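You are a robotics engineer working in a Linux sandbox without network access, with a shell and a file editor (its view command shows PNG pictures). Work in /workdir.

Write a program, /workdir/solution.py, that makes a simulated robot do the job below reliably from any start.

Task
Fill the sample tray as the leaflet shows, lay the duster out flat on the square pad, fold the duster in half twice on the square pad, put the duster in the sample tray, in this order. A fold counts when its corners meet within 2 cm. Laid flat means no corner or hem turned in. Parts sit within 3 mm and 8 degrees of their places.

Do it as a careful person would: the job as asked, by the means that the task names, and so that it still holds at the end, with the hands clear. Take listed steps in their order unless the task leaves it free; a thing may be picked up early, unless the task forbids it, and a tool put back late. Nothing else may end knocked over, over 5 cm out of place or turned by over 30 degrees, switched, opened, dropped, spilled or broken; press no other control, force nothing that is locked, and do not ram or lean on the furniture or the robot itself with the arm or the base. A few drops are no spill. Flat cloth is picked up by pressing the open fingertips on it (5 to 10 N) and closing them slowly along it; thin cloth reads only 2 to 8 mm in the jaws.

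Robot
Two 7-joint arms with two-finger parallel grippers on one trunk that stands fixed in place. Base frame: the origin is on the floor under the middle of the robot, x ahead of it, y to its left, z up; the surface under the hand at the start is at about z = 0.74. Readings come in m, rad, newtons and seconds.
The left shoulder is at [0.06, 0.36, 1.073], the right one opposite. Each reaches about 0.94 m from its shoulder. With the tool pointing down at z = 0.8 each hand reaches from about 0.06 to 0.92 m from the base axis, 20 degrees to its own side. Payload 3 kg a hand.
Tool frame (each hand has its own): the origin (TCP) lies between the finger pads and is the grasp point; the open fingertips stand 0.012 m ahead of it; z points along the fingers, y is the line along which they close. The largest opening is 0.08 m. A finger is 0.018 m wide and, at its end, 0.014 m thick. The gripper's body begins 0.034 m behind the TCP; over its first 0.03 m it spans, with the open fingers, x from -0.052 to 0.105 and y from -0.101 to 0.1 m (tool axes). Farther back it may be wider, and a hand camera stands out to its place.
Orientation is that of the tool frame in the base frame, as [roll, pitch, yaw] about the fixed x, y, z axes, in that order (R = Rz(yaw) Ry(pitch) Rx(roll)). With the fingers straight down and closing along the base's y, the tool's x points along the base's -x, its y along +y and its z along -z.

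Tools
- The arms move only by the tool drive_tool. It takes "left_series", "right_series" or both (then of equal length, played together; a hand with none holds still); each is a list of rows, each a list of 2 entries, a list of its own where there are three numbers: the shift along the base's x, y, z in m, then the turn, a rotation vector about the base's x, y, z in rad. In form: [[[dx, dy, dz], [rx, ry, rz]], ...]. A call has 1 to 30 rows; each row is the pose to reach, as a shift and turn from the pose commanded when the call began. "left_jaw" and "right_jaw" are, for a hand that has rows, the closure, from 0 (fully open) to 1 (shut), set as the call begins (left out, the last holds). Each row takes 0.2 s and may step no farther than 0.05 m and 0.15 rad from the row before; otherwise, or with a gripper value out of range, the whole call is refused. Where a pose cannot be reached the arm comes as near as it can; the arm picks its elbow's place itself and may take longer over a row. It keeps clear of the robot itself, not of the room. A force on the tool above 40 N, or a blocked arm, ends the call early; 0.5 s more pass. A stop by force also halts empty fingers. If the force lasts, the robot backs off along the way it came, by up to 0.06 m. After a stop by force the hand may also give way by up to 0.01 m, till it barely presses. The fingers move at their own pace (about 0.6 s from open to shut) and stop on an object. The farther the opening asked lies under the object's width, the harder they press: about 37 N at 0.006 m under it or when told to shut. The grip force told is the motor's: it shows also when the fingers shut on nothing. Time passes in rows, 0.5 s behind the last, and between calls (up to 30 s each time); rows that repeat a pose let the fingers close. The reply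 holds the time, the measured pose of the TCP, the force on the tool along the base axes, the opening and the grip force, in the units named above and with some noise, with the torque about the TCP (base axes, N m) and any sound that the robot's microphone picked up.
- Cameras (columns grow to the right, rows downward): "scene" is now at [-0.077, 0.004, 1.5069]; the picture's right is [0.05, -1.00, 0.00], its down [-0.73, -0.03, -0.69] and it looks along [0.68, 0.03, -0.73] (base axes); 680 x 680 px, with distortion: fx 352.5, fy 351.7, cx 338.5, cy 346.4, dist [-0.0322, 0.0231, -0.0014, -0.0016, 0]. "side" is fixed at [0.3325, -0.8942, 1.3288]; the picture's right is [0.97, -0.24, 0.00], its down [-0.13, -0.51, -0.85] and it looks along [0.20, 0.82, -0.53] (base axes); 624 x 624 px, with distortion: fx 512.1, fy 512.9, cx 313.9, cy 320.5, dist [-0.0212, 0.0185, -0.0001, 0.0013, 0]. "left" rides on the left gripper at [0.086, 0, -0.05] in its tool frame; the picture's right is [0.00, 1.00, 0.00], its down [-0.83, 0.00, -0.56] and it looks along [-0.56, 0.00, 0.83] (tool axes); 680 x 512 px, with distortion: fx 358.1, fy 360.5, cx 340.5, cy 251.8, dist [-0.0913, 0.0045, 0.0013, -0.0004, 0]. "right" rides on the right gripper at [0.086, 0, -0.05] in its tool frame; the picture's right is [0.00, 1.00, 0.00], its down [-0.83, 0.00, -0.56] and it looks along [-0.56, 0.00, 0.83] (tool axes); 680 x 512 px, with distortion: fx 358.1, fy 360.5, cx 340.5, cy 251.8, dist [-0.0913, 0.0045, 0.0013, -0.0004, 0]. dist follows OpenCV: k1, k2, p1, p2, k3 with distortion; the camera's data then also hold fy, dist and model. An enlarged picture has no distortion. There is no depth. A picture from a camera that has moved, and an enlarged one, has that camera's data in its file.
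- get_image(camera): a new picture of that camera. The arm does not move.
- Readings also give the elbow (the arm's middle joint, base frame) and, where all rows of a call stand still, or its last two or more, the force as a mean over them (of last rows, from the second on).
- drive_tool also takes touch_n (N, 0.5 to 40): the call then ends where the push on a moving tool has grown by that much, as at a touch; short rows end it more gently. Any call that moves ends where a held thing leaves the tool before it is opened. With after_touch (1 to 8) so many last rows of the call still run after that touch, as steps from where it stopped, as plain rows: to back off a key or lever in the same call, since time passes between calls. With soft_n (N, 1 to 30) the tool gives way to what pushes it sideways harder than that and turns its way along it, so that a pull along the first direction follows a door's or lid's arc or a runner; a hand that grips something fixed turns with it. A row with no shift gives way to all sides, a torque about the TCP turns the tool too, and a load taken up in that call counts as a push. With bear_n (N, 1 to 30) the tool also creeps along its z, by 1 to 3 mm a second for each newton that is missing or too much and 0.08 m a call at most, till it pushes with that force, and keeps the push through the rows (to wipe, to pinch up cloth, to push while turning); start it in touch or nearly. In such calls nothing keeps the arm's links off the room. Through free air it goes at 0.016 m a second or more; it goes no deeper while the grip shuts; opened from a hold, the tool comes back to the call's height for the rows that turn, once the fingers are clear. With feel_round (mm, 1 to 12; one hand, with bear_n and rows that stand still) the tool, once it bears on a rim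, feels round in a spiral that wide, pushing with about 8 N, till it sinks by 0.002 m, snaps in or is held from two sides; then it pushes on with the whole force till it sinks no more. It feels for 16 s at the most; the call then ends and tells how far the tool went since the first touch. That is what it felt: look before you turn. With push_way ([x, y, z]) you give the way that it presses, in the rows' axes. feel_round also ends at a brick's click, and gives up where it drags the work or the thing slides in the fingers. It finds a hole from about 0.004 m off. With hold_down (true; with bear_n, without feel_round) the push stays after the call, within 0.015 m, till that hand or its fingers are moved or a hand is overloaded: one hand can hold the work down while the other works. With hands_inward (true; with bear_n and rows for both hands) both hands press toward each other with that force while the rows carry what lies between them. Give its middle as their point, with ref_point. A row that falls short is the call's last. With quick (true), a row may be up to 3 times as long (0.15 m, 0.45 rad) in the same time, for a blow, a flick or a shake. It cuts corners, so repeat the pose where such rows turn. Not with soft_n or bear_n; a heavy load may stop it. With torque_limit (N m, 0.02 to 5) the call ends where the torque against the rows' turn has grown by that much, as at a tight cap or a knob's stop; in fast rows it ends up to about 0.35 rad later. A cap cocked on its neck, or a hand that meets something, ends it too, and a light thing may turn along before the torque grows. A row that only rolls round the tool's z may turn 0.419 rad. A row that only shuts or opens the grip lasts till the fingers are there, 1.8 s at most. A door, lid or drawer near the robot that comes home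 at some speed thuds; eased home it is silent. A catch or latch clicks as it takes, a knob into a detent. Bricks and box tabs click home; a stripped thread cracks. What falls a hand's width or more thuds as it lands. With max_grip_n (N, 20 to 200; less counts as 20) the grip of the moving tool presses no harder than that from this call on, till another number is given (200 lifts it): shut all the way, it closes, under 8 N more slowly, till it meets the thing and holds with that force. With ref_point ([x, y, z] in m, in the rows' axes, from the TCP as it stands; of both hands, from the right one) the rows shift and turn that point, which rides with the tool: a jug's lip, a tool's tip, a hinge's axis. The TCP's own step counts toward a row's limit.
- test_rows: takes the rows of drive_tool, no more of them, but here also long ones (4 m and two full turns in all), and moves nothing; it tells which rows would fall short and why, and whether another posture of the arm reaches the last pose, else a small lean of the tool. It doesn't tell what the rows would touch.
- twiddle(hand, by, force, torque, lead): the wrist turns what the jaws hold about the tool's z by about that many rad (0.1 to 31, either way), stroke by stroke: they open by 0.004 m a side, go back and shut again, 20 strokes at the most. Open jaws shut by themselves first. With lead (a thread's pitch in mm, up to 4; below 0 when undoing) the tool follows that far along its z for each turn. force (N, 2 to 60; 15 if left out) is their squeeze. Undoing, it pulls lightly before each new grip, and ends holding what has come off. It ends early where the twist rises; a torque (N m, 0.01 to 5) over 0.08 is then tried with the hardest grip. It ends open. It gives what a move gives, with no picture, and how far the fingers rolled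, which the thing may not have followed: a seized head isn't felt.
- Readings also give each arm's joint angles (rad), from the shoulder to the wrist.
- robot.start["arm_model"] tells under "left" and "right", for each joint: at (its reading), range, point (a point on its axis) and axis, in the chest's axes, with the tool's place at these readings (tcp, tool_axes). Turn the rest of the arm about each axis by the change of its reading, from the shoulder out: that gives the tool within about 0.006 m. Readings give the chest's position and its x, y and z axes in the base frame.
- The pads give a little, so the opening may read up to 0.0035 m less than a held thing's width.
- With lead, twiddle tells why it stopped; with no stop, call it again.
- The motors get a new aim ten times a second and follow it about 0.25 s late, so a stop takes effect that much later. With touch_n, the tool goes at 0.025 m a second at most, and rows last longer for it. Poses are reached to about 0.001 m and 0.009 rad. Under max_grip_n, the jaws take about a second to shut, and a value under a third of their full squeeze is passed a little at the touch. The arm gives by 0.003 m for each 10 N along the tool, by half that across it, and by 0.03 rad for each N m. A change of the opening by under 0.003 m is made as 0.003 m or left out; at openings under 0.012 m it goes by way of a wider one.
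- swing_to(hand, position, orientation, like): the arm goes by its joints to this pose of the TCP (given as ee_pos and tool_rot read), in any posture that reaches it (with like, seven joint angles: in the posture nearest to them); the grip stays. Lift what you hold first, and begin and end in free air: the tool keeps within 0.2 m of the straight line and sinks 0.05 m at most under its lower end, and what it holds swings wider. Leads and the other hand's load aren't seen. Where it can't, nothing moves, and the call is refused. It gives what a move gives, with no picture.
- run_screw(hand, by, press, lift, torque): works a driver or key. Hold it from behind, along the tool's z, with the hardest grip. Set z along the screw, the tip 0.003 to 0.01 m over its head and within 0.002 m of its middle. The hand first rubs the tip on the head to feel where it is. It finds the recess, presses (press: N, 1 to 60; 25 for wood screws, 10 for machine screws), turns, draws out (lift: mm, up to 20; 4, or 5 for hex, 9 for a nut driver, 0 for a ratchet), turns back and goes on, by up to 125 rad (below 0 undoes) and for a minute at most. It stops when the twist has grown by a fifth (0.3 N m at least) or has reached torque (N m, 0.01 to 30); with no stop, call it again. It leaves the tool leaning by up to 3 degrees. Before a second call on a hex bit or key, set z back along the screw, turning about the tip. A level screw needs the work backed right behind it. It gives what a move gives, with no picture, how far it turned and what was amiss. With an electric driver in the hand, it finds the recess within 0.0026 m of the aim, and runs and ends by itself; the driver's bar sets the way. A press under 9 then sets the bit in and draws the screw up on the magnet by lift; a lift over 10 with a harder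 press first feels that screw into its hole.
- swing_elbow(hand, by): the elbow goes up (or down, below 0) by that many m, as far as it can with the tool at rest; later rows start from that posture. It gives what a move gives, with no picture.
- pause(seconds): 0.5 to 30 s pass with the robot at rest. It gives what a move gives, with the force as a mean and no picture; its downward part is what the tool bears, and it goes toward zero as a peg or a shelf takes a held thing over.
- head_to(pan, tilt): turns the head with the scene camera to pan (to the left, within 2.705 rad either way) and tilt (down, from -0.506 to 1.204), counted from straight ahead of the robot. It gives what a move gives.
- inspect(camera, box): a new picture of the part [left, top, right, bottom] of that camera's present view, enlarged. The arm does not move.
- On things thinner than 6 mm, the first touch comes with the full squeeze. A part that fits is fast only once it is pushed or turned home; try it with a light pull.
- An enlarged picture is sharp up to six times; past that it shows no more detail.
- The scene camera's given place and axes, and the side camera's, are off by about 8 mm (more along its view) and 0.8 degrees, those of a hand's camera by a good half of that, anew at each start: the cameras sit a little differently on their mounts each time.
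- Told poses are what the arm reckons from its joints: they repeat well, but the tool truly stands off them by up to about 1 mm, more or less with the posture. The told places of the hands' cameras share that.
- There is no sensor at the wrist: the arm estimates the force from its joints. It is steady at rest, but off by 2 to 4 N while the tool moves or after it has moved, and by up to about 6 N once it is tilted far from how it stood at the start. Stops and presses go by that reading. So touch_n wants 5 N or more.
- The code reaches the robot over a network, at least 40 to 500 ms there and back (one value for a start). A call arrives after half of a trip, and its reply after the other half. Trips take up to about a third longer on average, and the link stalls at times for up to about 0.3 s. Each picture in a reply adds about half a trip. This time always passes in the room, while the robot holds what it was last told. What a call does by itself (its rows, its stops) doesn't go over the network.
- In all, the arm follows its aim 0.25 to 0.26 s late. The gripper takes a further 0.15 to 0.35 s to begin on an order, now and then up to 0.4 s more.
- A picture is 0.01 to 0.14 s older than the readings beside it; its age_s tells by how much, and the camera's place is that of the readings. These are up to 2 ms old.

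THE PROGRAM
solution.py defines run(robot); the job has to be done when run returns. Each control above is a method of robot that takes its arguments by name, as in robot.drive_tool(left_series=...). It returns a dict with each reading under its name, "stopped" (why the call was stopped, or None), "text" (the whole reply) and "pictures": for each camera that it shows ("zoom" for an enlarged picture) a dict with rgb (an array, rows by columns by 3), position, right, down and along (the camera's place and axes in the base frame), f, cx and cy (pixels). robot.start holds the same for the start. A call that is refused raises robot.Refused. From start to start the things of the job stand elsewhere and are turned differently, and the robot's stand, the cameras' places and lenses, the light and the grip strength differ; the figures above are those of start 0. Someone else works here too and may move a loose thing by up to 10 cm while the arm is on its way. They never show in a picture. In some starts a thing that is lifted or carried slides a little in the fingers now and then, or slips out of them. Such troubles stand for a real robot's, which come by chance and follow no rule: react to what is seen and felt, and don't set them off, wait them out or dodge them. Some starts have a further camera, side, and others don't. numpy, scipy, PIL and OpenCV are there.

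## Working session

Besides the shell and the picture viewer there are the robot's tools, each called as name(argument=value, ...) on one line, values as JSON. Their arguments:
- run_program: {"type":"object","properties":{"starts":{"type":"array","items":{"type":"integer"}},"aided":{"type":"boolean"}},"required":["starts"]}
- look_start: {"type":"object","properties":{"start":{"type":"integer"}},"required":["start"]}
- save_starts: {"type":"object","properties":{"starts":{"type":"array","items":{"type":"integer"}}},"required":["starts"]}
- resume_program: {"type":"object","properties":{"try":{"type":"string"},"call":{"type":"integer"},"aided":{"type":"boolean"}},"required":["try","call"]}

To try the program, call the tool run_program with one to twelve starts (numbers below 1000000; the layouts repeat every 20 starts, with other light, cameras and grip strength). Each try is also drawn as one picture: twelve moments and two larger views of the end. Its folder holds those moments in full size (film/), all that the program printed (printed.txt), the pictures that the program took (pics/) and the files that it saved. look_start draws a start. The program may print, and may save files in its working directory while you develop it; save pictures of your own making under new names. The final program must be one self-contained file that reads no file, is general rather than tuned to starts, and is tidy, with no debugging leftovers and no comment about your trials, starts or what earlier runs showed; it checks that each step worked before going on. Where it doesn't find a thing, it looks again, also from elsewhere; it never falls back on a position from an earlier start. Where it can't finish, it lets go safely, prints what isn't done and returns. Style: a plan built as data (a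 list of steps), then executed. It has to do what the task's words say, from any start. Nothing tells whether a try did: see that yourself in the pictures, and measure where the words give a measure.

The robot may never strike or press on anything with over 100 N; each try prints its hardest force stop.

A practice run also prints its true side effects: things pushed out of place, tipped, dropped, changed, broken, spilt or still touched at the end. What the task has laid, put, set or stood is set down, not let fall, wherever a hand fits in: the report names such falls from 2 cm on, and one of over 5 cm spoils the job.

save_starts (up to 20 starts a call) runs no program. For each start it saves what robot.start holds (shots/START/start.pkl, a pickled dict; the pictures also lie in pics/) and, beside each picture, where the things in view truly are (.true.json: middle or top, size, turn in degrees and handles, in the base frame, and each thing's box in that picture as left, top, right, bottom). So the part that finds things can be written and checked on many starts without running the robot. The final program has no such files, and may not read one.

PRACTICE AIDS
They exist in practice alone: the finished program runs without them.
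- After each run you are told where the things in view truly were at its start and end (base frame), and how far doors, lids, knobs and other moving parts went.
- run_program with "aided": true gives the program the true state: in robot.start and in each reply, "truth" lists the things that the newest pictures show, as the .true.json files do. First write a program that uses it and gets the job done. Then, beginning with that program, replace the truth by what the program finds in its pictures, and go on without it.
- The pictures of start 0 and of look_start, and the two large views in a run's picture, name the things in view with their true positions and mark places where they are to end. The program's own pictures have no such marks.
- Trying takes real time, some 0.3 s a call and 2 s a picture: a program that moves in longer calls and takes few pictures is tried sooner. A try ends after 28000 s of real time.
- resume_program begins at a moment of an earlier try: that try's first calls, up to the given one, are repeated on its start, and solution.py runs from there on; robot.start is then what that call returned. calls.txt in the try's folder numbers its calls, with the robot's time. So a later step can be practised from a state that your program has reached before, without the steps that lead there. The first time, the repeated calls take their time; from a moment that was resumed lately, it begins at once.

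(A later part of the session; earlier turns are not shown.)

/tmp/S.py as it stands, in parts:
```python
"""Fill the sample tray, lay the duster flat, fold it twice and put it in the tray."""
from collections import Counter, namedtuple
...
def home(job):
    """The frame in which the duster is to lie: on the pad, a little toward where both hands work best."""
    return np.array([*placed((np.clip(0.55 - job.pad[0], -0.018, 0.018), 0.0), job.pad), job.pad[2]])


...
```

run_program(starts=[120,121,122,123,125,126,127,129,130,131,134,136], aided=true)

```text
start 120: the program ran to its end; ended at 1304 s after 668 calls; force stops 1, the hardest at 40 N; side effects: none; picture: runs/068_start120/film.png
truly, at the start (base frame, m): gold sample reflector middle [0.425, -0.36, 0.754], turned -36.0 degrees; white sample reflector middle [0.524, -0.363, 0.754], turned -172.0 degrees; silver sample reflector middle [0.629, -0.298, 0.754], turned -92.0 degrees; brown sample reflector middle [0.779, -0.441, 0.754], turned -75.0 degrees; black sample reflector middle [0.79, -0.361, 0.754], turned -107.0 degrees; blue sample lens middle [0.815, -0.209, 0.751], turned 6.0 degrees; pink sample lens middle [0.667, -0.404, 0.751], turned 147.0 degrees; red sample lens middle [0.707, -0.334, 0.751], turned 170.0 degrees; purple sample lens middle [0.43, -0.475, 0.751], turned 30.0 degrees; yellow sample lens middle [0.508, -0.426, 0.751], turned 78.0 degrees; green sample lens middle [0.795, -0.297, 0.751], turned 84.0 degrees; duster middle [0.693, 0.518, 0.754], its own corners [[0.64, 0.593, 0.741], [0.629, 0.509, 0.741], [0.766, 0.445, 0.742], [0.812, 0.573, 0.741]], 36% lying open; square pad top [0.6, 0.225, 0.742], turned -90.0 degrees; sample tray top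 [0.666, -0.11, 0.745], turned -90.0 degrees; sample tray middle [0.6, -0.11, 0.754], turned -90.0 degrees
truly, at the end (base frame, m): gold sample reflector middle [0.524, -0.058, 0.759], turned -36.0 degrees; white sample reflector middle [0.524, -0.162, 0.759], turned -171.0 degrees; silver sample reflector middle [0.525, -0.007, 0.759], turned -93.0 degrees; brown sample reflector middle [0.524, -0.214, 0.759], turned -75.0 degrees; black sample reflector middle [0.524, -0.11, 0.759], turned -107.0 degrees; blue sample lens middle [0.466, -0.132, 0.756], turned 80.0 degrees; pink sample lens middle [0.465, -0.176, 0.756], turned 147.0 degrees; red sample lens middle [0.465, -0.001, 0.756], turned 170.0 degrees; purple sample lens middle [0.466, -0.22, 0.756], turned 30.0 degrees; yellow sample lens middle [0.465, -0.043, 0.756], turned 77.0 degrees; green sample lens middle [0.465, -0.089, 0.756], turned 83.0 degrees; duster middle [0.666, -0.122, 0.751], its own corners [[0.707, -0.051, 0.759], [0.706, -0.038, 0.758], [0.701, -0.036, 0.755], [0.684, -0.056, 0.752]], 26% lying open; square pad top [0.6, 0.225, 0.742], turned -90.0 degrees; sample tray top [0.667, -0.11, 0.745], turned -90.0 degrees

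start 121: the program ran to its end; ended at 1268 s after 775 calls; force stops 3, the hardest at 40 N; side effects: none; picture: runs/068_start121/film.png
truly, at the start (base frame, m): gold sample reflector middle [0.341, -0.322, 0.754], turned -174.0 degrees; white sample reflector middle [0.451, -0.336, 0.754], turned 88.0 degrees; silver sample reflector middle [0.64, -0.443, 0.754], turned 44.0 degrees; brown sample reflector middle [0.504, -0.482, 0.754], turned 103.0 degrees; black sample reflector middle [0.69, -0.352, 0.754], turned 105.0 degrees; blue sample lens middle [0.579, -0.446, 0.751], turned -49.0 degrees; pink sample lens middle [0.524, -0.355, 0.751], turned 136.0 degrees; red sample lens middle [0.4, -0.471, 0.751], turned 146.0 degrees; purple sample lens middle [0.599, -0.296, 0.751], turned -114.0 degrees; yellow sample lens middle [0.534, -0.3, 0.751], turned -91.0 degrees; green sample lens middle [0.709, -0.179, 0.751], turned -37.0 degrees; duster middle [0.49, 0.508, 0.754], its own corners [[0.47, 0.59, 0.741], [0.415, 0.528, 0.741], [0.545, 0.42, 0.743], [0.608, 0.482, 0.741]], 36% lying open; square pad top [0.5, 0.225, 0.742], turned -90.0 degrees; sample tray top [0.566, -0.11, 0.745], turned -90.0 degrees; sample tray middle [0.5, -0.11, 0.754], turned -90.0 degrees; sample tray leaflet middle [0.85, -0.162, 0.873], turned -90.0 degrees
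truly, at the end (base frame, m): gold sample reflector middle [0.424, -0.058, 0.759], turned -129.0 degrees; white sample reflector middle [0.423, -0.162, 0.759], turned 88.0 degrees; silver sample reflector middle [0.423, -0.007, 0.759], turned 45.0 degrees; brown sample reflector middle [0.423, -0.213, 0.759], turned 102.0 degrees; black sample reflector middle [0.424, -0.111, 0.759], turned 151.0 degrees; blue sample lens middle [0.365, -0.132, 0.756], turned -48.0 degrees; pink sample lens middle [0.365, -0.176, 0.756], turned 135.0 degrees; red sample lens middle [0.365, 0.0, 0.756], turned 145.0 degrees; purple sample lens middle [0.364, -0.219, 0.756], turned -113.0 degrees; yellow sample lens middle [0.365, -0.044, 0.756], turned -91.0 degrees; green sample lens middle [0.366, -0.088, 0.756], turned 53.0 degrees; duster middle [0.561, -0.122, 0.75], its own corners [[0.594, -0.045, 0.76], [0.598, -0.034, 0.748], [0.596, -0.038, 0.753], [0.585, -0.042, 0.757]], 26% lying open; square pad top [0.5, 0.225, 0.742], turned -90.0 degrees; sample tray top [0.567, -0.11, 0.745], turned -90.0 degrees; folded blue t-shirt middle [0.549, 0.873, 0.769], turned -89.0 degrees; folded blue t-shirt middle [0.556, 0.876, 0.749], turned -91.0 degrees

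start 122: the program ran to its end; ended at 1226 s after 731 calls; force stops 1, the hardest at 40 N; side effects: none; picture: runs/068_start122/film.png
truly, at the start (base frame, m): gold sample reflector middle [0.539, -0.476, 0.754], turned -6.0 degrees; white sample reflector middle [0.646, -0.527, 0.754], turned 93.0 degrees; silver sample reflector middle [0.682, -0.46, 0.754], turned 156.0 degrees; brown sample reflector middle [0.566, -0.406, 0.754], turned 7.0 degrees; black sample reflector middle [0.762, -0.51, 0.754], turned 175.0 degrees; blue sample lens middle [0.435, -0.469, 0.751], turned 5.0 degrees; pink sample lens middle [0.504, -0.555, 0.751], turned -31.0 degrees; red sample lens middle [0.651, -0.597, 0.751], turned 165.0 degrees; purple sample lens middle [0.754, -0.396, 0.751], turned -12.0 degrees; yellow sample lens middle [0.442, -0.559, 0.751], turned 164.0 degrees; green sample lens middle [0.702, -0.572, 0.751], turned 26.0 degrees; duster middle [0.624, 0.401, 0.755], its own corners [[0.551, 0.478, 0.741], [0.566, 0.385, 0.741], [0.704, 0.328, 0.742], [0.696, 0.498, 0.741]], 36% lying open; square pad top [0.55, 0.125, 0.742], turned -90.0 degrees; sample tray top [0.617, -0.21, 0.745], turned -90.0 degrees; sample tray middle [0.55, -0.21, 0.754], turned -90.0 degrees
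truly, at the end (base frame, m): gold sample reflector middle [0.474, -0.158, 0.759], turned -7.0 degrees; white sample reflector middle [0.474, -0.261, 0.759], turned 93.0 degrees; silver sample reflector middle [0.474, -0.105, 0.759], turned 156.0 degrees; brown sample reflector middle [0.475, -0.313, 0.759], turned 8.0 degrees; black sample reflector middle [0.474, -0.209, 0.759], turned 174.0 degrees; blue sample lens middle [0.415, -0.232, 0.756], turned 5.0 degrees; pink sample lens middle [0.415, -0.276, 0.756], turned -31.0 degrees; red sample lens middle [0.415, -0.099, 0.756], turned 165.0 degrees; purple sample lens middle [0.415, -0.319, 0.756], turned 17.0 degrees; yellow sample lens middle [0.415, -0.145, 0.756], turned 164.0 degrees; green sample lens middle [0.415, -0.188, 0.756], turned 25.0 degrees; duster middle [0.611, -0.223, 0.751], its own corners [[0.651, -0.15, 0.757], [0.644, -0.161, 0.75], [0.639, -0.136, 0.749], [0.656, -0.137, 0.746]], 26% lying open; square pad top [0.55, 0.125, 0.742], turned -90.0 degrees; sample tray top [0.617, -0.21, 0.745], turned -90.0 degrees; folded blue t-shirt middle [0.598, 0.773, 0.769], turned -89.0 degrees; strap box middle [0.35, 0.855, 0.751], turned -95.0 degrees

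start 123: the program ran to its end; ended at 2182 s after 1181 calls; force stops 0; side effects: st cloth is still touched; picture: runs/068_start123/film.png
truly, at the start (base frame, m): gold sample reflector middle [0.486, -0.447, 0.754], turned -140.0 degrees; white sample reflector middle [0.514, -0.619, 0.754], turned 155.0 degrees; silver sample reflector middle [0.61, -0.456, 0.754], turned 102.0 degrees; brown sample reflector middle [0.707, -0.509, 0.754], turned -25.0 degrees; black sample reflector middle [0.908, -0.576, 0.754], turned -153.0 degrees; blue sample lens middle [0.523, -0.508, 0.751], turned -23.0 degrees; pink sample lens middle [0.554, -0.45, 0.751], turned -90.0 degrees; red sample lens middle [0.431, -0.515, 0.751], turned -137.0 degrees; purple sample lens middle [0.615, -0.526, 0.751], turned -101.0 degrees; yellow sample lens middle [0.789, -0.503, 0.751], turned 169.0 degrees; green sample lens middle [0.634, -0.589, 0.751], turned 126.0 degrees; duster middle [0.604, 0.394, 0.754], its own corners [[0.561, 0.469, 0.741], [0.535, 0.389, 0.741], [0.667, 0.304, 0.741], [0.645, 0.385, 0.759]], 34% lying open; square pad top [0.6, 0.075, 0.742], turned -90.0 degrees; sample tray top [0.667, -0.26, 0.745], turned -90.0 degrees; sample tray middle [0.6, -0.26, 0.754], turned -90.0 degrees
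truly, at the end (base frame, m): gold sample reflector middle [0.524, -0.208, 0.759], turned -140.0 degrees; white sample reflector middle [0.524, -0.312, 0.759], turned 154.0 degrees; silver sample reflector middle [0.524, -0.156, 0.759], turned 102.0 degrees; brown sample reflector middle [0.524, -0.364, 0.759], turned -25.0 degrees; black sample reflector middle [0.524, -0.259, 0.759], turned 103.0 degrees; blue sample lens middle [0.465, -0.281, 0.756], turned -22.0 degrees; pink sample lens middle [0.465, -0.326, 0.756], turned -90.0 degrees; red sample lens middle [0.464, -0.151, 0.756], turned -136.0 degrees; purple sample lens middle [0.465, -0.37, 0.756], turned -101.0 degrees; yellow sample lens middle [0.465, -0.194, 0.756], turned 169.0 degrees; green sample lens middle [0.465, -0.237, 0.756], turned 133.0 degrees; duster middle [0.651, 0.136, 0.757], its own corners [[0.716, 0.201, 0.747], [0.709, 0.206, 0.747], [0.708, 0.17, 0.799], [0.692, 0.172, 0.801]], 26% lying open; square pad top [0.6, 0.075, 0.742], turned -90.0 degrees; sample tray top [0.667, -0.26, 0.745], turned -90.0 degrees; sample tray middle [0.6, -0.26, 0.754], turned -90.0 degrees
EXC ^^^^^^^^^^^^^^
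  File "solution.py", line 216, in call
    reply = getattr(self.robot, control)(**arguments)
  File "solution.py", line 1962, in g
    if time.time()-_T0>CAP: raise SystemError('real time cap')
                            ^^^^^^^^^^^^^^^^^^^^^^^^^^^^^^^^^^
SystemError: real time cap

start 125: the program ran to its end; ended at 617 s after 374 calls; force stops 0; side effects: none; picture: runs/068_start125/film.png
truly, at the start (base frame, m): gold sample reflector middle [0.662, -0.368, 0.754], turned -24.0 degrees; white sample reflector middle [0.563, -0.459, 0.754], turned 171.0 degrees; silver sample reflector middle [0.473, -0.375, 0.754], turned 46.0 degrees; brown sample reflector middle [0.493, -0.476, 0.754], turned -20.0 degrees; black sample reflector middle [0.553, -0.37, 0.754], turned -75.0 degrees; blue sample lens middle [0.527, -0.556, 0.751], turned 13.0 degrees; pink sample lens middle [0.312, -0.359, 0.751], turned 172.0 degrees; red sample lens middle [0.409, -0.382, 0.751], turned -80.0 degrees; purple sample lens middle [0.414, -0.431, 0.751], turned 4.0 degrees; yellow sample lens middle [0.585, -0.535, 0.751], turned -35.0 degrees; green sample lens middle [0.732, -0.387, 0.751], turned -2.0 degrees; duster middle [0.439, 0.455, 0.754], its own corners [[0.385, 0.525, 0.741], [0.364, 0.448, 0.741], [0.515, 0.386, 0.741], [0.49, 0.529, 0.741]], 39% lying open; square pad top [0.45, 0.175, 0.742], turned -90.0 degrees; sample tray top [0.516, -0.16, 0.745], turned -90.0 degrees; sample tray leaflet middle [0.78, -0.095, 0.873], turned -102.0 degrees; sample tray middle [0.45, -0.16, 0.754], turned -90.0 degrees
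truly, at the end (base frame, m): gold sample reflector middle [0.374, -0.109, 0.759], turned -23.0 degrees; white sample reflector middle [0.374, -0.212, 0.759], turned 170.0 degrees; silver sample reflector middle [0.375, -0.057, 0.759], turned 47.0 degrees; brown sample reflector middle [0.374, -0.265, 0.759], turned -20.0 degrees; black sample reflector middle [0.374, -0.161, 0.759], turned -75.0 degrees; blue sample lens middle [0.314, -0.183, 0.756], turned 14.0 degrees; pink sample lens middle [0.315, -0.226, 0.756], turned -128.0 degrees; red sample lens middle [0.315, -0.051, 0.756], turned -79.0 degrees; purple sample lens middle [0.315, -0.271, 0.756], turned -41.0 degrees; yellow sample lens middle [0.315, -0.093, 0.756], turned -35.0 degrees; green sample lens middle [0.315, -0.138, 0.756], turned -3.0 degrees; duster middle [0.515, -0.178, 0.75], its own corners [[0.565, -0.097, 0.746], [0.55, -0.115, 0.771], [0.557, -0.1, 0.754], [0.557, -0.097, 0.753]], 26% lying open; square pad top [0.45, 0.175, 0.742], turned -90.0 degrees; sample tray top [0.517, -0.16, 0.745], turned -90.0 degrees; folded blue t-shirt middle [0.499, 0.823, 0.769], turned -89.0 degrees; folded blue t-shirt middle [0.506, 0.826, 0.749], turned -91.0 degrees

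start 126: the program ran to its end; ended at 1968 s after 1026 calls; force stops 4, the hardest at 40 N; side effects: none; picture: runs/068_start126/film.png
truly, at the start (base frame, m): gold sample reflector middle [0.518, -0.546, 0.754], turned -168.0 degrees; white sample reflector middle [0.451, -0.338, 0.754], turned -7.0 degrees; silver sample reflector middle [0.53, -0.448, 0.754], turned 41.0 degrees; brown sample reflector middle [0.664, -0.529, 0.754], turned 33.0 degrees; black sample reflector middle [0.694, -0.379, 0.754], turned -6.0 degrees; blue sample lens middle [0.427, -0.431, 0.751], turned -57.0 degrees; pink sample lens middle [0.532, -0.363, 0.751], turned -107.0 degrees; red sample lens middle [0.339, -0.449, 0.751], turned -4.0 degrees; purple sample lens middle [0.354, -0.385, 0.751], turned 97.0 degrees; yellow sample lens middle [0.389, -0.337, 0.751], turned -97.0 degrees; green sample lens middle [0.606, -0.384, 0.751], turned 66.0 degrees; duster middle [0.594, 0.476, 0.753], its own corners [[0.541, 0.539, 0.741], [0.518, 0.456, 0.742], [0.674, 0.396, 0.741], [0.636, 0.492, 0.748]], 39% lying open; square pad top [0.5, 0.175, 0.742], turned -90.0 degrees; sample tray top [0.567, -0.16, 0.745], turned -90.0 degrees; sample tray middle [0.5, -0.16, 0.754], turned -90.0 degrees; sample tray leaflet middle [0.856, -0.18, 0.873], turned -86.0 degrees
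truly, at the end (base frame, m): gold sample reflector middle [0.424, -0.108, 0.759], turned -168.0 degrees; white sample reflector middle [0.424, -0.211, 0.759], turned -8.0 degrees; silver sample reflector middle [0.424, -0.056, 0.759], turned 41.0 degrees; brown sample reflector middle [0.423, -0.264, 0.759], turned 33.0 degrees; black sample reflector middle [0.424, -0.161, 0.759], turned -6.0 degrees; blue sample lens middle [0.366, -0.182, 0.756], turned -57.0 degrees; pink sample lens middle [0.366, -0.226, 0.756], turned -106.0 degrees; red sample lens middle [0.366, -0.05, 0.756], turned -4.0 degrees; purple sample lens middle [0.364, -0.271, 0.756], turned 98.0 degrees; yellow sample lens middle [0.365, -0.094, 0.756], turned -97.0 degrees; green sample lens middle [0.365, -0.138, 0.756], turned 66.0 degrees; duster middle [0.518, 0.177, 0.744], its own corners [[0.386, 0.048, 0.748], [0.388, 0.308, 0.754], [0.653, 0.308, 0.743], [0.648, 0.044, 0.743]], 97% lying open; square pad top [0.5, 0.175, 0.742], turned -90.0 degrees; sample tray top [0.567, -0.16, 0.745], turned -90.0 degrees; folded blue t-shirt middle [0.548, 0.823, 0.769], turned -89.0 degrees; folded blue t-shirt middle [0.555, 0.826, 0.749], turned -91.0 degrees
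EXC ^^^^^^^^^^^^^^
  File "solution.py", line 216, in call
    reply = getattr(self.robot, control)(**arguments)
  File "solution.py", line 1962, in g
    if time.time()-_T0>CAP: raise SystemError('real time cap')
                            ^^^^^^^^^^^^^^^^^^^^^^^^^^^^^^^^^^
SystemError: real time cap

start 127: the program ran to its end; ended at 613 s after 359 calls; force stops 1, the hardest at 40 N; side effects: none; picture: runs/068_start127/film.png
truly, at the start (base frame, m): gold sample reflector middle [0.659, -0.483, 0.754], turned -38.0 degrees; white sample reflector middle [0.581, -0.412, 0.754], turned -178.0 degrees; silver sample reflector middle [0.67, -0.411, 0.754], turned 2.0 degrees; brown sample reflector middle [0.752, -0.504, 0.754], turned -116.0 degrees; black sample reflector middle [0.772, -0.576, 0.754], turned 33.0 degrees; blue sample lens middle [0.861, -0.372, 0.751], turned -32.0 degrees; pink sample lens middle [0.536, -0.612, 0.751], turned 116.0 degrees; red sample lens middle [0.488, -0.448, 0.751], turned 12.0 degrees; purple sample lens middle [0.726, -0.4, 0.751], turned 127.0 degrees; yellow sample lens middle [0.526, -0.539, 0.751], turned 51.0 degrees; green sample lens middle [0.822, -0.47, 0.751], turned -4.0 degrees; duster middle [0.685, 0.425, 0.755], its own corners [[0.637, 0.495, 0.741], [0.615, 0.421, 0.741], [0.773, 0.329, 0.741], [0.798, 0.502, 0.742]], 45% lying open; square pad top [0.65, 0.125, 0.742], turned -90.0 degrees; sample tray top [0.717, -0.21, 0.745], turned -90.0 degrees; sample tray middle [0.65, -0.21, 0.754], turned -90.0 degrees
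truly, at the end (base frame, m): gold sample reflector middle [0.573, -0.158, 0.759], turned -37.0 degrees; white sample reflector middle [0.574, -0.263, 0.759], turned -178.0 degrees; silver sample reflector middle [0.574, -0.106, 0.759], turned 17.0 degrees; brown sample reflector middle [0.573, -0.314, 0.759], turned -116.0 degrees; black sample reflector middle [0.574, -0.209, 0.759], turned 34.0 degrees; blue sample lens middle [0.515, -0.231, 0.756], turned 28.0 degrees; pink sample lens middle [0.516, -0.276, 0.756], turned 116.0 degrees; red sample lens middle [0.516, -0.1, 0.756], turned 15.0 degrees; purple sample lens middle [0.515, -0.321, 0.756], turned 128.0 degrees; yellow sample lens middle [0.515, -0.144, 0.756], turned 50.0 degrees; green sample lens middle [0.514, -0.188, 0.756], turned -5.0 degrees; duster middle [0.715, -0.238, 0.751], its own corners [[0.773, -0.163, 0.753], [0.769, -0.172, 0.759], [0.753, -0.163, 0.758], [0.766, -0.164, 0.75]], 26% lying open; square pad top [0.65, 0.125, 0.742], turned -90.0 degrees; sample tray top [0.717, -0.21, 0.745], turned -90.0 degrees; strap box middle [0.45, 0.855, 0.751], turned -95.0 degrees; folded blue t-shirt middle [0.698, 0.773, 0.769], turned -89.0 degrees

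start 129: the program ran to its end; ended at 654 s after 420 calls; force stops 0; side effects: none; picture: runs/068_start129/film.png
truly, at the start (base frame, m): gold sample reflector middle [0.403, -0.516, 0.754], turned 93.0 degrees; white sample reflector middle [0.588, -0.691, 0.754], turned 176.0 degrees; silver sample reflector middle [0.64, -0.62, 0.754], turned -170.0 degrees; brown sample reflector middle [0.352, -0.6, 0.754], turned -20.0 degrees; black sample reflector middle [0.592, -0.52, 0.754], turned -40.0 degrees; blue sample lens middle [0.444, -0.597, 0.751], turned -105.0 degrees; pink sample lens middle [0.464, -0.529, 0.751], turned -118.0 degrees; red sample lens middle [0.425, -0.712, 0.751], turned 39.0 degrees; purple sample lens middle [0.662, -0.501, 0.751], turned 139.0 degrees; yellow sample lens middle [0.525, -0.718, 0.751], turned -156.0 degrees; green sample lens middle [0.677, -0.557, 0.751], turned 18.0 degrees; duster middle [0.541, 0.327, 0.756], its own corners [[0.516, 0.395, 0.741], [0.475, 0.328, 0.742], [0.597, 0.248, 0.741], [0.651, 0.41, 0.745]], 37% lying open; square pad top [0.5, 0.025, 0.742], turned -90.0 degrees; sample tray top [0.567, -0.31, 0.745], turned -90.0 degrees; sample tray middle [0.5, -0.31, 0.754], turned -90.0 degrees
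truly, at the end (base frame, m): gold sample reflector middle [0.424, -0.258, 0.759], turned 93.0 degrees; white sample reflector middle [0.425, -0.361, 0.759], turned 176.0 degrees; silver sample reflector middle [0.425, -0.206, 0.759], turned -166.0 degrees; brown sample reflector middle [0.424, -0.413, 0.759], turned -19.0 degrees; black sample reflector middle [0.424, -0.31, 0.759], turned -44.0 degrees; blue sample lens middle [0.365, -0.332, 0.756], turned -105.0 degrees; pink sample lens middle [0.365, -0.375, 0.756], turned -118.0 degrees; red sample lens middle [0.364, -0.201, 0.756], turned 40.0 degrees; purple sample lens middle [0.365, -0.421, 0.756], turned 136.0 degrees; yellow sample lens middle [0.365, -0.244, 0.756], turned -157.0 degrees; green sample lens middle [0.365, -0.288, 0.756], turned 17.0 degrees; duster middle [0.573, -0.333, 0.751], its own corners [[0.618, -0.26, 0.749], [0.626, -0.258, 0.752], [0.629, -0.266, 0.763], [0.617, -0.256, 0.747]], 25% lying open; square pad top [0.5, 0.025, 0.742], turned -90.0 degrees; sample tray top [0.567, -0.31, 0.745], turned -90.0 degrees; folded blue t-shirt middle [0.548, 0.673, 0.769], turned -89.0 degrees; strap box middle [0.3, 0.755, 0.751], turned -95.0 degrees

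start 130: the program ran to its end; ended at 695 s after 376 calls; force stops 0; side effects: none; picture: runs/068_start130/film.png
truly, at the start (base frame, m): gold sample reflector middle [0.471, -0.571, 0.754], turned 68.0 degrees; white sample reflector middle [0.452, -0.386, 0.754], turned -6.0 degrees; silver sample reflector middle [0.486, -0.483, 0.754], turned -15.0 degrees; brown sample reflector middle [0.573, -0.569, 0.754], turned -80.0 degrees; black sample reflector middle [0.526, -0.41, 0.754], turned 75.0 degrees; blue sample lens middle [0.393, -0.5, 0.751], turned -168.0 degrees; pink sample lens middle [0.712, -0.486, 0.751], turned -154.0 degrees; red sample lens middle [0.284, -0.575, 0.751], turned 152.0 degrees; purple sample lens middle [0.621, -0.484, 0.751], turned -177.0 degrees; yellow sample lens middle [0.309, -0.458, 0.751], turned -21.0 degrees; green sample lens middle [0.378, -0.438, 0.751], turned 17.0 degrees; duster middle [0.503, 0.403, 0.757], its own corners [[0.461, 0.494, 0.741], [0.445, 0.395, 0.741], [0.584, 0.317, 0.741], [0.595, 0.478, 0.741]], 35% lying open; square pad top [0.45, 0.125, 0.742], turned -90.0 degrees; sample tray top [0.517, -0.21, 0.745], turned -90.0 degrees; sample tray middle [0.45, -0.21, 0.754], turned -90.0 degrees; sample tray leaflet middle [0.782, -0.198, 0.873], turned -101.0 degrees
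truly, at the end (base frame, m): gold sample reflector middle [0.374, -0.158, 0.759], turned 68.0 degrees; white sample reflector middle [0.374, -0.263, 0.759], turned -6.0 degrees; silver sample reflector middle [0.375, -0.105, 0.759], turned -15.0 degrees; brown sample reflector middle [0.374, -0.315, 0.759], turned -80.0 degrees; black sample reflector middle [0.374, -0.209, 0.759], turned 76.0 degrees; blue sample lens middle [0.315, -0.232, 0.756], turned 178.0 degrees; pink sample lens middle [0.314, -0.277, 0.756], turned -166.0 degrees; red sample lens middle [0.314, -0.1, 0.756], turned 152.0 degrees; purple sample lens middle [0.315, -0.32, 0.756], turned 108.0 degrees; yellow sample lens middle [0.315, -0.144, 0.756], turned -67.0 degrees; green sample lens middle [0.315, -0.189, 0.756], turned 16.0 degrees; duster middle [0.516, -0.229, 0.75], its own corners [[0.55, -0.157, 0.758], [0.554, -0.15, 0.752], [0.558, -0.147, 0.75], [0.562, -0.146, 0.749]], 26% lying open; square pad top [0.45, 0.125, 0.742], turned -90.0 degrees; sample tray top [0.517, -0.21, 0.745], turned -90.0 degrees; folded blue t-shirt middle [0.498, 0.773, 0.769], turned -89.0 degrees; folded blue t-shirt middle [0.505, 0.776, 0.749], turned -91.0 degrees

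start 131: the program ran to its end; ended at 2365 s after 1319 calls; force stops 2, the hardest at 40 N; side effects: st cloth is still touched; picture: runs/068_start131/film.png
truly, at the start (base frame, m): gold sample reflector middle [0.49, -0.545, 0.754], turned 99.0 degrees; white sample reflector middle [0.678, -0.72, 0.754], turned 157.0 degrees; silver sample reflector middle [0.561, -0.74, 0.754], turned 34.0 degrees; brown sample reflector middle [0.769, -0.7, 0.754], turned -94.0 degrees; black sample reflector middle [0.641, -0.634, 0.754], turned -49.0 degrees; blue sample lens middle [0.528, -0.605, 0.751], turned 145.0 degrees; pink sample lens middle [0.433, -0.588, 0.751], turned 96.0 degrees; red sample lens middle [0.449, -0.643, 0.751], turned 15.0 degrees; purple sample lens middle [0.622, -0.568, 0.751], turned 154.0 degrees; yellow sample lens middle [0.7, -0.64, 0.751], turned -108.0 degrees; green sample lens middle [0.455, -0.699, 0.751], turned -101.0 degrees; duster middle [0.574, 0.249, 0.753], its own corners [[0.523, 0.324, 0.741], [0.504, 0.244, 0.741], [0.651, 0.176, 0.741], [0.681, 0.311, 0.741]], 39% lying open; square pad top [0.6, -0.025, 0.742], turned -90.0 degrees; sample tray top [0.667, -0.36, 0.745], turned -90.0 degrees; sample tray middle [0.6, -0.36, 0.754], turned -90.0 degrees
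truly, at the end (base frame, m): gold sample reflector middle [0.525, -0.308, 0.759], turned 99.0 degrees; white sample reflector middle [0.524, -0.412, 0.759], turned 174.0 degrees; silver sample reflector middle [0.524, -0.256, 0.759], turned 46.0 degrees; brown sample reflector middle [0.524, -0.464, 0.759], turned -94.0 degrees; black sample reflector middle [0.525, -0.36, 0.759], turned -49.0 degrees; blue sample lens middle [0.465, -0.382, 0.756], turned 145.0 degrees; pink sample lens middle [0.466, -0.426, 0.756], turned 97.0 degrees; red sample lens middle [0.465, -0.25, 0.756], turned 15.0 degrees; purple sample lens middle [0.465, -0.47, 0.756], turned 155.0 degrees; yellow sample lens middle [0.465, -0.295, 0.756], turned -107.0 degrees; green sample lens middle [0.465, -0.338, 0.756], turned -102.0 degrees; duster middle [0.598, -0.018, 0.747], its own corners [[0.483, 0.106, 0.743], [0.691, 0.1, 0.76], [0.697, -0.159, 0.764], [0.471, -0.132, 0.747]], 88% lying open; square pad top [0.6, -0.025, 0.742], turned -90.0 degrees; sample tray top [0.667, -0.36, 0.745], turned -90.0 degrees; sample tray middle [0.6, -0.36, 0.754], turned -90.0 degrees; sample tray leaflet middle [0.941, -0.434, 0.873], turned -89.0 degrees
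EXC ^^^^^^^^^^^^^^
  File "solution.py", line 216, in call
    reply = getattr(self.robot, control)(**arguments)
  File "solution.py", line 1962, in g
    if time.time()-_T0>CAP: raise SystemError('real time cap')
                            ^^^^^^^^^^^^^^^^^^^^^^^^^^^^^^^^^^
SystemError: real time cap

start 134: the program ran to its end; ended at 699 s after 372 calls; force stops 1, the hardest at 40 N; side effects: none; picture: runs/068_start134/film.png
truly, at the start (base frame, m): gold sample reflector middle [0.594, -0.419, 0.754], turned -114.0 degrees; white sample reflector middle [0.703, -0.455, 0.754], turned -63.0 degrees; silver sample reflector middle [0.5, -0.56, 0.754], turned 140.0 degrees; brown sample reflector middle [0.744, -0.55, 0.754], turned -41.0 degrees; black sample reflector middle [0.751, -0.336, 0.754], turned 169.0 degrees; blue sample lens middle [0.786, -0.45, 0.751], turned -107.0 degrees; pink sample lens middle [0.663, -0.395, 0.751], turned 80.0 degrees; red sample lens middle [0.534, -0.382, 0.751], turned 130.0 degrees; purple sample lens middle [0.547, -0.491, 0.751], turned 95.0 degrees; yellow sample lens middle [0.477, -0.448, 0.751], turned -175.0 degrees; green sample lens middle [0.444, -0.367, 0.751], turned 24.0 degrees; duster middle [0.681, 0.441, 0.756], its own corners [[0.646, 0.509, 0.741], [0.619, 0.435, 0.742], [0.748, 0.372, 0.741], [0.767, 0.538, 0.745]], 35% lying open; square pad top [0.6, 0.175, 0.742], turned -90.0 degrees; sample tray top [0.667, -0.16, 0.745], turned -90.0 degrees; sample tray middle [0.6, -0.16, 0.754], turned -90.0 degrees; sample tray leaflet middle [0.935, -0.202, 0.873], turned -85.0 degrees
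truly, at the end (base frame, m): gold sample reflector middle [0.525, -0.107, 0.759], turned -111.0 degrees; white sample reflector middle [0.524, -0.212, 0.759], turned -63.0 degrees; silver sample reflector middle [0.525, -0.056, 0.759], turned 138.0 degrees; brown sample reflector middle [0.525, -0.264, 0.759], turned -42.0 degrees; black sample reflector middle [0.524, -0.159, 0.759], turned 168.0 degrees; blue sample lens middle [0.465, -0.182, 0.756], turned -122.0 degrees; pink sample lens middle [0.465, -0.226, 0.756], turned 78.0 degrees; red sample lens middle [0.465, -0.051, 0.756], turned 130.0 degrees; purple sample lens middle [0.465, -0.27, 0.756], turned 95.0 degrees; yellow sample lens middle [0.466, -0.094, 0.756], turned -174.0 degrees; green sample lens middle [0.466, -0.137, 0.756], turned 24.0 degrees; duster middle [0.663, -0.176, 0.75], its own corners [[0.697, -0.094, 0.747], [0.708, -0.104, 0.75], [0.7, -0.093, 0.753], [0.702, -0.093, 0.748]], 25% lying open; square pad top [0.6, 0.175, 0.742], turned -90.0 degrees; sample tray top [0.667, -0.16, 0.745], turned -90.0 degrees; strap box middle [0.4, 0.905, 0.751], turned -95.0 degrees; folded blue t-shirt middle [0.648, 0.823, 0.769], turned -89.0 degrees

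start 136: the program ran to its end; ended at 643 s after 377 calls; force stops 0; side effects: none; picture: runs/068_start136/film.png
truly, at the start (base frame, m): gold sample reflector middle [0.388, -0.466, 0.754], turned -158.0 degrees; white sample reflector middle [0.498, -0.457, 0.754], turned 97.0 degrees; silver sample reflector middle [0.441, -0.605, 0.754], turned 123.0 degrees; brown sample reflector middle [0.752, -0.435, 0.754], turned 164.0 degrees; black sample reflector middle [0.529, -0.636, 0.754], turned -19.0 degrees; blue sample lens middle [0.451, -0.515, 0.751], turned -108.0 degrees; pink sample lens middle [0.656, -0.464, 0.751], turned -37.0 degrees; red sample lens middle [0.618, -0.606, 0.751], turned -51.0 degrees; purple sample lens middle [0.554, -0.491, 0.751], turned -179.0 degrees; yellow sample lens middle [0.776, -0.488, 0.751], turned 3.0 degrees; green sample lens middle [0.79, -0.549, 0.751], turned -151.0 degrees; duster middle [0.636, 0.357, 0.753], its own corners [[0.561, 0.407, 0.741], [0.57, 0.332, 0.741], [0.725, 0.305, 0.741], [0.746, 0.436, 0.741]], 36% lying open; square pad top [0.55, 0.075, 0.742], turned -90.0 degrees; sample tray top [0.617, -0.26, 0.745], turned -90.0 degrees; sample tray middle [0.55, -0.26, 0.754], turned -90.0 degrees
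truly, at the end (base frame, m): gold sample reflector middle [0.474, -0.207, 0.759], turned -159.0 degrees; white sample reflector middle [0.474, -0.312, 0.759], turned 98.0 degrees; silver sample reflector middle [0.475, -0.157, 0.759], turned 123.0 degrees; brown sample reflector middle [0.475, -0.364, 0.759], turned -135.0 degrees; black sample reflector middle [0.475, -0.259, 0.759], turned -20.0 degrees; blue sample lens middle [0.415, -0.281, 0.756], turned -108.0 degrees; pink sample lens middle [0.415, -0.327, 0.756], turned -37.0 degrees; red sample lens middle [0.416, -0.15, 0.756], turned -50.0 degrees; purple sample lens middle [0.415, -0.37, 0.756], turned -179.0 degrees; yellow sample lens middle [0.415, -0.195, 0.756], turned 48.0 degrees; green sample lens middle [0.415, -0.238, 0.756], turned -151.0 degrees; duster middle [0.62, -0.284, 0.75], its own corners [[0.674, -0.219, 0.76], [0.667, -0.208, 0.749], [0.66, -0.204, 0.746], [0.674, -0.207, 0.75]], 26% lying open; square pad top [0.55, 0.075, 0.742], turned -90.0 degrees; sample tray top [0.617, -0.26, 0.745], turned -90.0 degrees; strap box middle [0.35, 0.805, 0.751], turned -95.0 degrees; folded blue t-shirt middle [0.598, 0.723, 0.769], turned -89.0 degrees
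```

```bash
cd /workdir/dev; cat ../src/*.py > /tmp/S.py; for d in ../runs/068_start*; do echo "== $d"; awk '/STEP measure the pad/{p=1} p' $d/log.txt | grep "^STEP\|Could\|NOTE past\|NOTE beyond\|NOTE ear\|Laying" | sed 's/STEP //; s/the duster //; s/  NOTE //; s/ on the pad//; s/Could not [^:]*:/XX/' | cut -c1-50| tr '\n' '|' ; echo; awk '/STEP measure the pad/{exit} 1' $d/log.txt | grep Could; grep "TRUE" $d/log.txt | tail -1 | cut -c1-100; done
```

```text
== ../runs/068_start120
measure the pad 197|lay flat 206|Laying out: the pinch did not take the cloth|fold in half 341|past [9. 7.]|beyond 12|ear 0.012|fold in half again 373|past [-1.]|beyond 21|XX the corners do not meet.|lay flat 404|fold in half 575|past [ 9. 10.]|beyond 5|ear 0.013|fold in half again 608|past [5.]|beyond 6|put in the tray 639|settle in the tray 652|
  TRUE  open 0.26 top 0.766 z [19, 18, 15, 12] d [13, 6, 26, 25, 17, 29] h28 [[0.707, -0.051, 0.759]
== ../runs/068_start121
measure the pad 198|lay flat 208|fold in half 290|past [36.  8.]|beyond 10|ear 0.083|XX a corner is turned in.|lay flat 320|fold in half 681|past [10.  3.]|beyond 9|ear 0.01|fold in half again 715|past [5.]|beyond 6|put in the tray 748|settle in the tray 760|
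  TRUE  open 0.26 top 0.767 z [20, 8, 13, 17] d [17, 7, 12, 10, 10, 18] h15 [[0.594, -0.045, 0.76], 
== ../runs/068_start122
measure the pad 195|lay flat 204|Laying out: the duster slipped or the hands were s|fold in half 412|past [31. 21.]|beyond 19|XX the corners do not meet.|lay flat 444|fold in half 638|past [10. 24.]|beyond 11|ear 0.011|fold in half again 671|past [-4.]|beyond 6|put in the tray 703|settle in the tray 716|
  TRUE  open 0.26 top 0.776 z [17, 10, 9, 6] d [15, 26, 17, 18, 20, 27] h27 [[0.651, -0.15, 0.757], 
== ../runs/068_start123
measure the pad 223|lay flat 233|Laying out: the pinch did not take the cloth|fold in half 686|past [25. 11.]|beyond 19|XX the corners do not meet.|lay flat 718|Laying out: the pinch did not take the cloth|fold in half 1128|past [26.  9.]|beyond 14|ear 0.012|fold in half again 1163|past [-9.]|
Could not seat the green lens: it slipped from the fingers.
  TRUE held open 0.26 top 0.818 z [7, 7, 59, 61] d [9, 63, 16, 66, 61, 66] h38 [[0.716, 0.201, 0.747
== ../runs/068_start125
measure the pad 186|lay flat 195|fold in half 280|past [ 4. 10.]|beyond 7|ear 0.011|fold in half again 313|past [5.]|beyond 4|put in the tray 347|settle in the tray 359|
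  TRUE  open 0.26 top 0.771 z [6, 31, 14, 13] d [34, 24, 3, 11, 12, 26] h23 [[0.565, -0.097, 0.746],
== ../runs/068_start126
measure the pad 186|lay flat 195|Laying out: the pinch did not take the cloth|fold in half 360|past [ 4. 22.]|beyond 14|XX the corners do not meet.|lay flat 390|fold in half 693|past [26. 17.]|beyond 55|XX the corners do not meet.|lay flat 724|fold in half 1024|
  TRUE  open 0.97 top 0.754 z [8, 14, 3, 3] d [260, 265, 264, 262, 373, 371] h373 [[0.386, 0.048, 0.
== ../runs/068_start127
measure the pad 186|lay flat 195|fold in half 264|past [10.  4.]|beyond 6|ear 0.012|fold in half again 300|past [16.]|beyond 6|put in the tray 331|settle in the tray 343|
  TRUE  open 0.26 top 0.768 z [13, 19, 18, 10] d [12, 18, 15, 8, 21, 12] h20 [[0.773, -0.163, 0.753]
== ../runs/068_start129
measure the pad 208|lay flat 218|fold in half 329|past [24.  8.]|beyond 6|ear 0.012|fold in half again 361|past [5.]|beyond 10|put in the tray 391|settle in the tray 404|
  TRUE  open 0.25 top 0.766 z [9, 12, 23, 7] d [9, 14, 22, 5, 19, 10] h16 [[0.618, -0.26, 0.749], [0
== ../runs/068_start130
measure the pad 186|lay flat 196|fold in half 282|past [23. 16.]|beyond 13|ear 0.008|fold in half again 315|past [5.]|beyond 6|put in the tray 348|settle in the tray 360|
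  TRUE  open 0.26 top 0.769 z [18, 12, 10, 9] d [10, 5, 4, 19, 15, 9] h16 [[0.55, -0.157, 0.758], [0
== ../runs/068_start131
measure the pad 186|lay flat 196|XX it will not lie flat.|lay flat 1042|fold in half 1110|past [11.  2.]|beyond 16|XX the corners do not meet.|lay flat 1143|
  TRUE  open 0.96 top 0.757 z [17, 11, 13, 3] d [257, 252, 253, 241, 354, 355] h355 [[0.706, 0.096, 
== ../runs/068_start134
measure the pad 189|lay flat 198|fold in half 279|past [ 3. 20.]|beyond 12|ear 0.009|fold in half again 312|past [9.]|beyond 4|put in the tray 344|settle in the tray 357|
  TRUE  open 0.25 top 0.77 z [7, 10, 13, 8] d [15, 14, 5, 5, 7, 13] h15 [[0.697, -0.094, 0.747], [0.
== ../runs/068_start136
measure the pad 186|lay flat 196|fold in half 285|past [11. 12.]|beyond 5|ear 0.01|fold in half again 318|past [6.]|beyond 8|put in the tray 349|settle in the tray 362|
  TRUE  open 0.26 top 0.773 z [20, 9, 6, 10] d [17, 9, 15, 16, 25, 7] h21 [[0.674, -0.219, 0.76], [0
```

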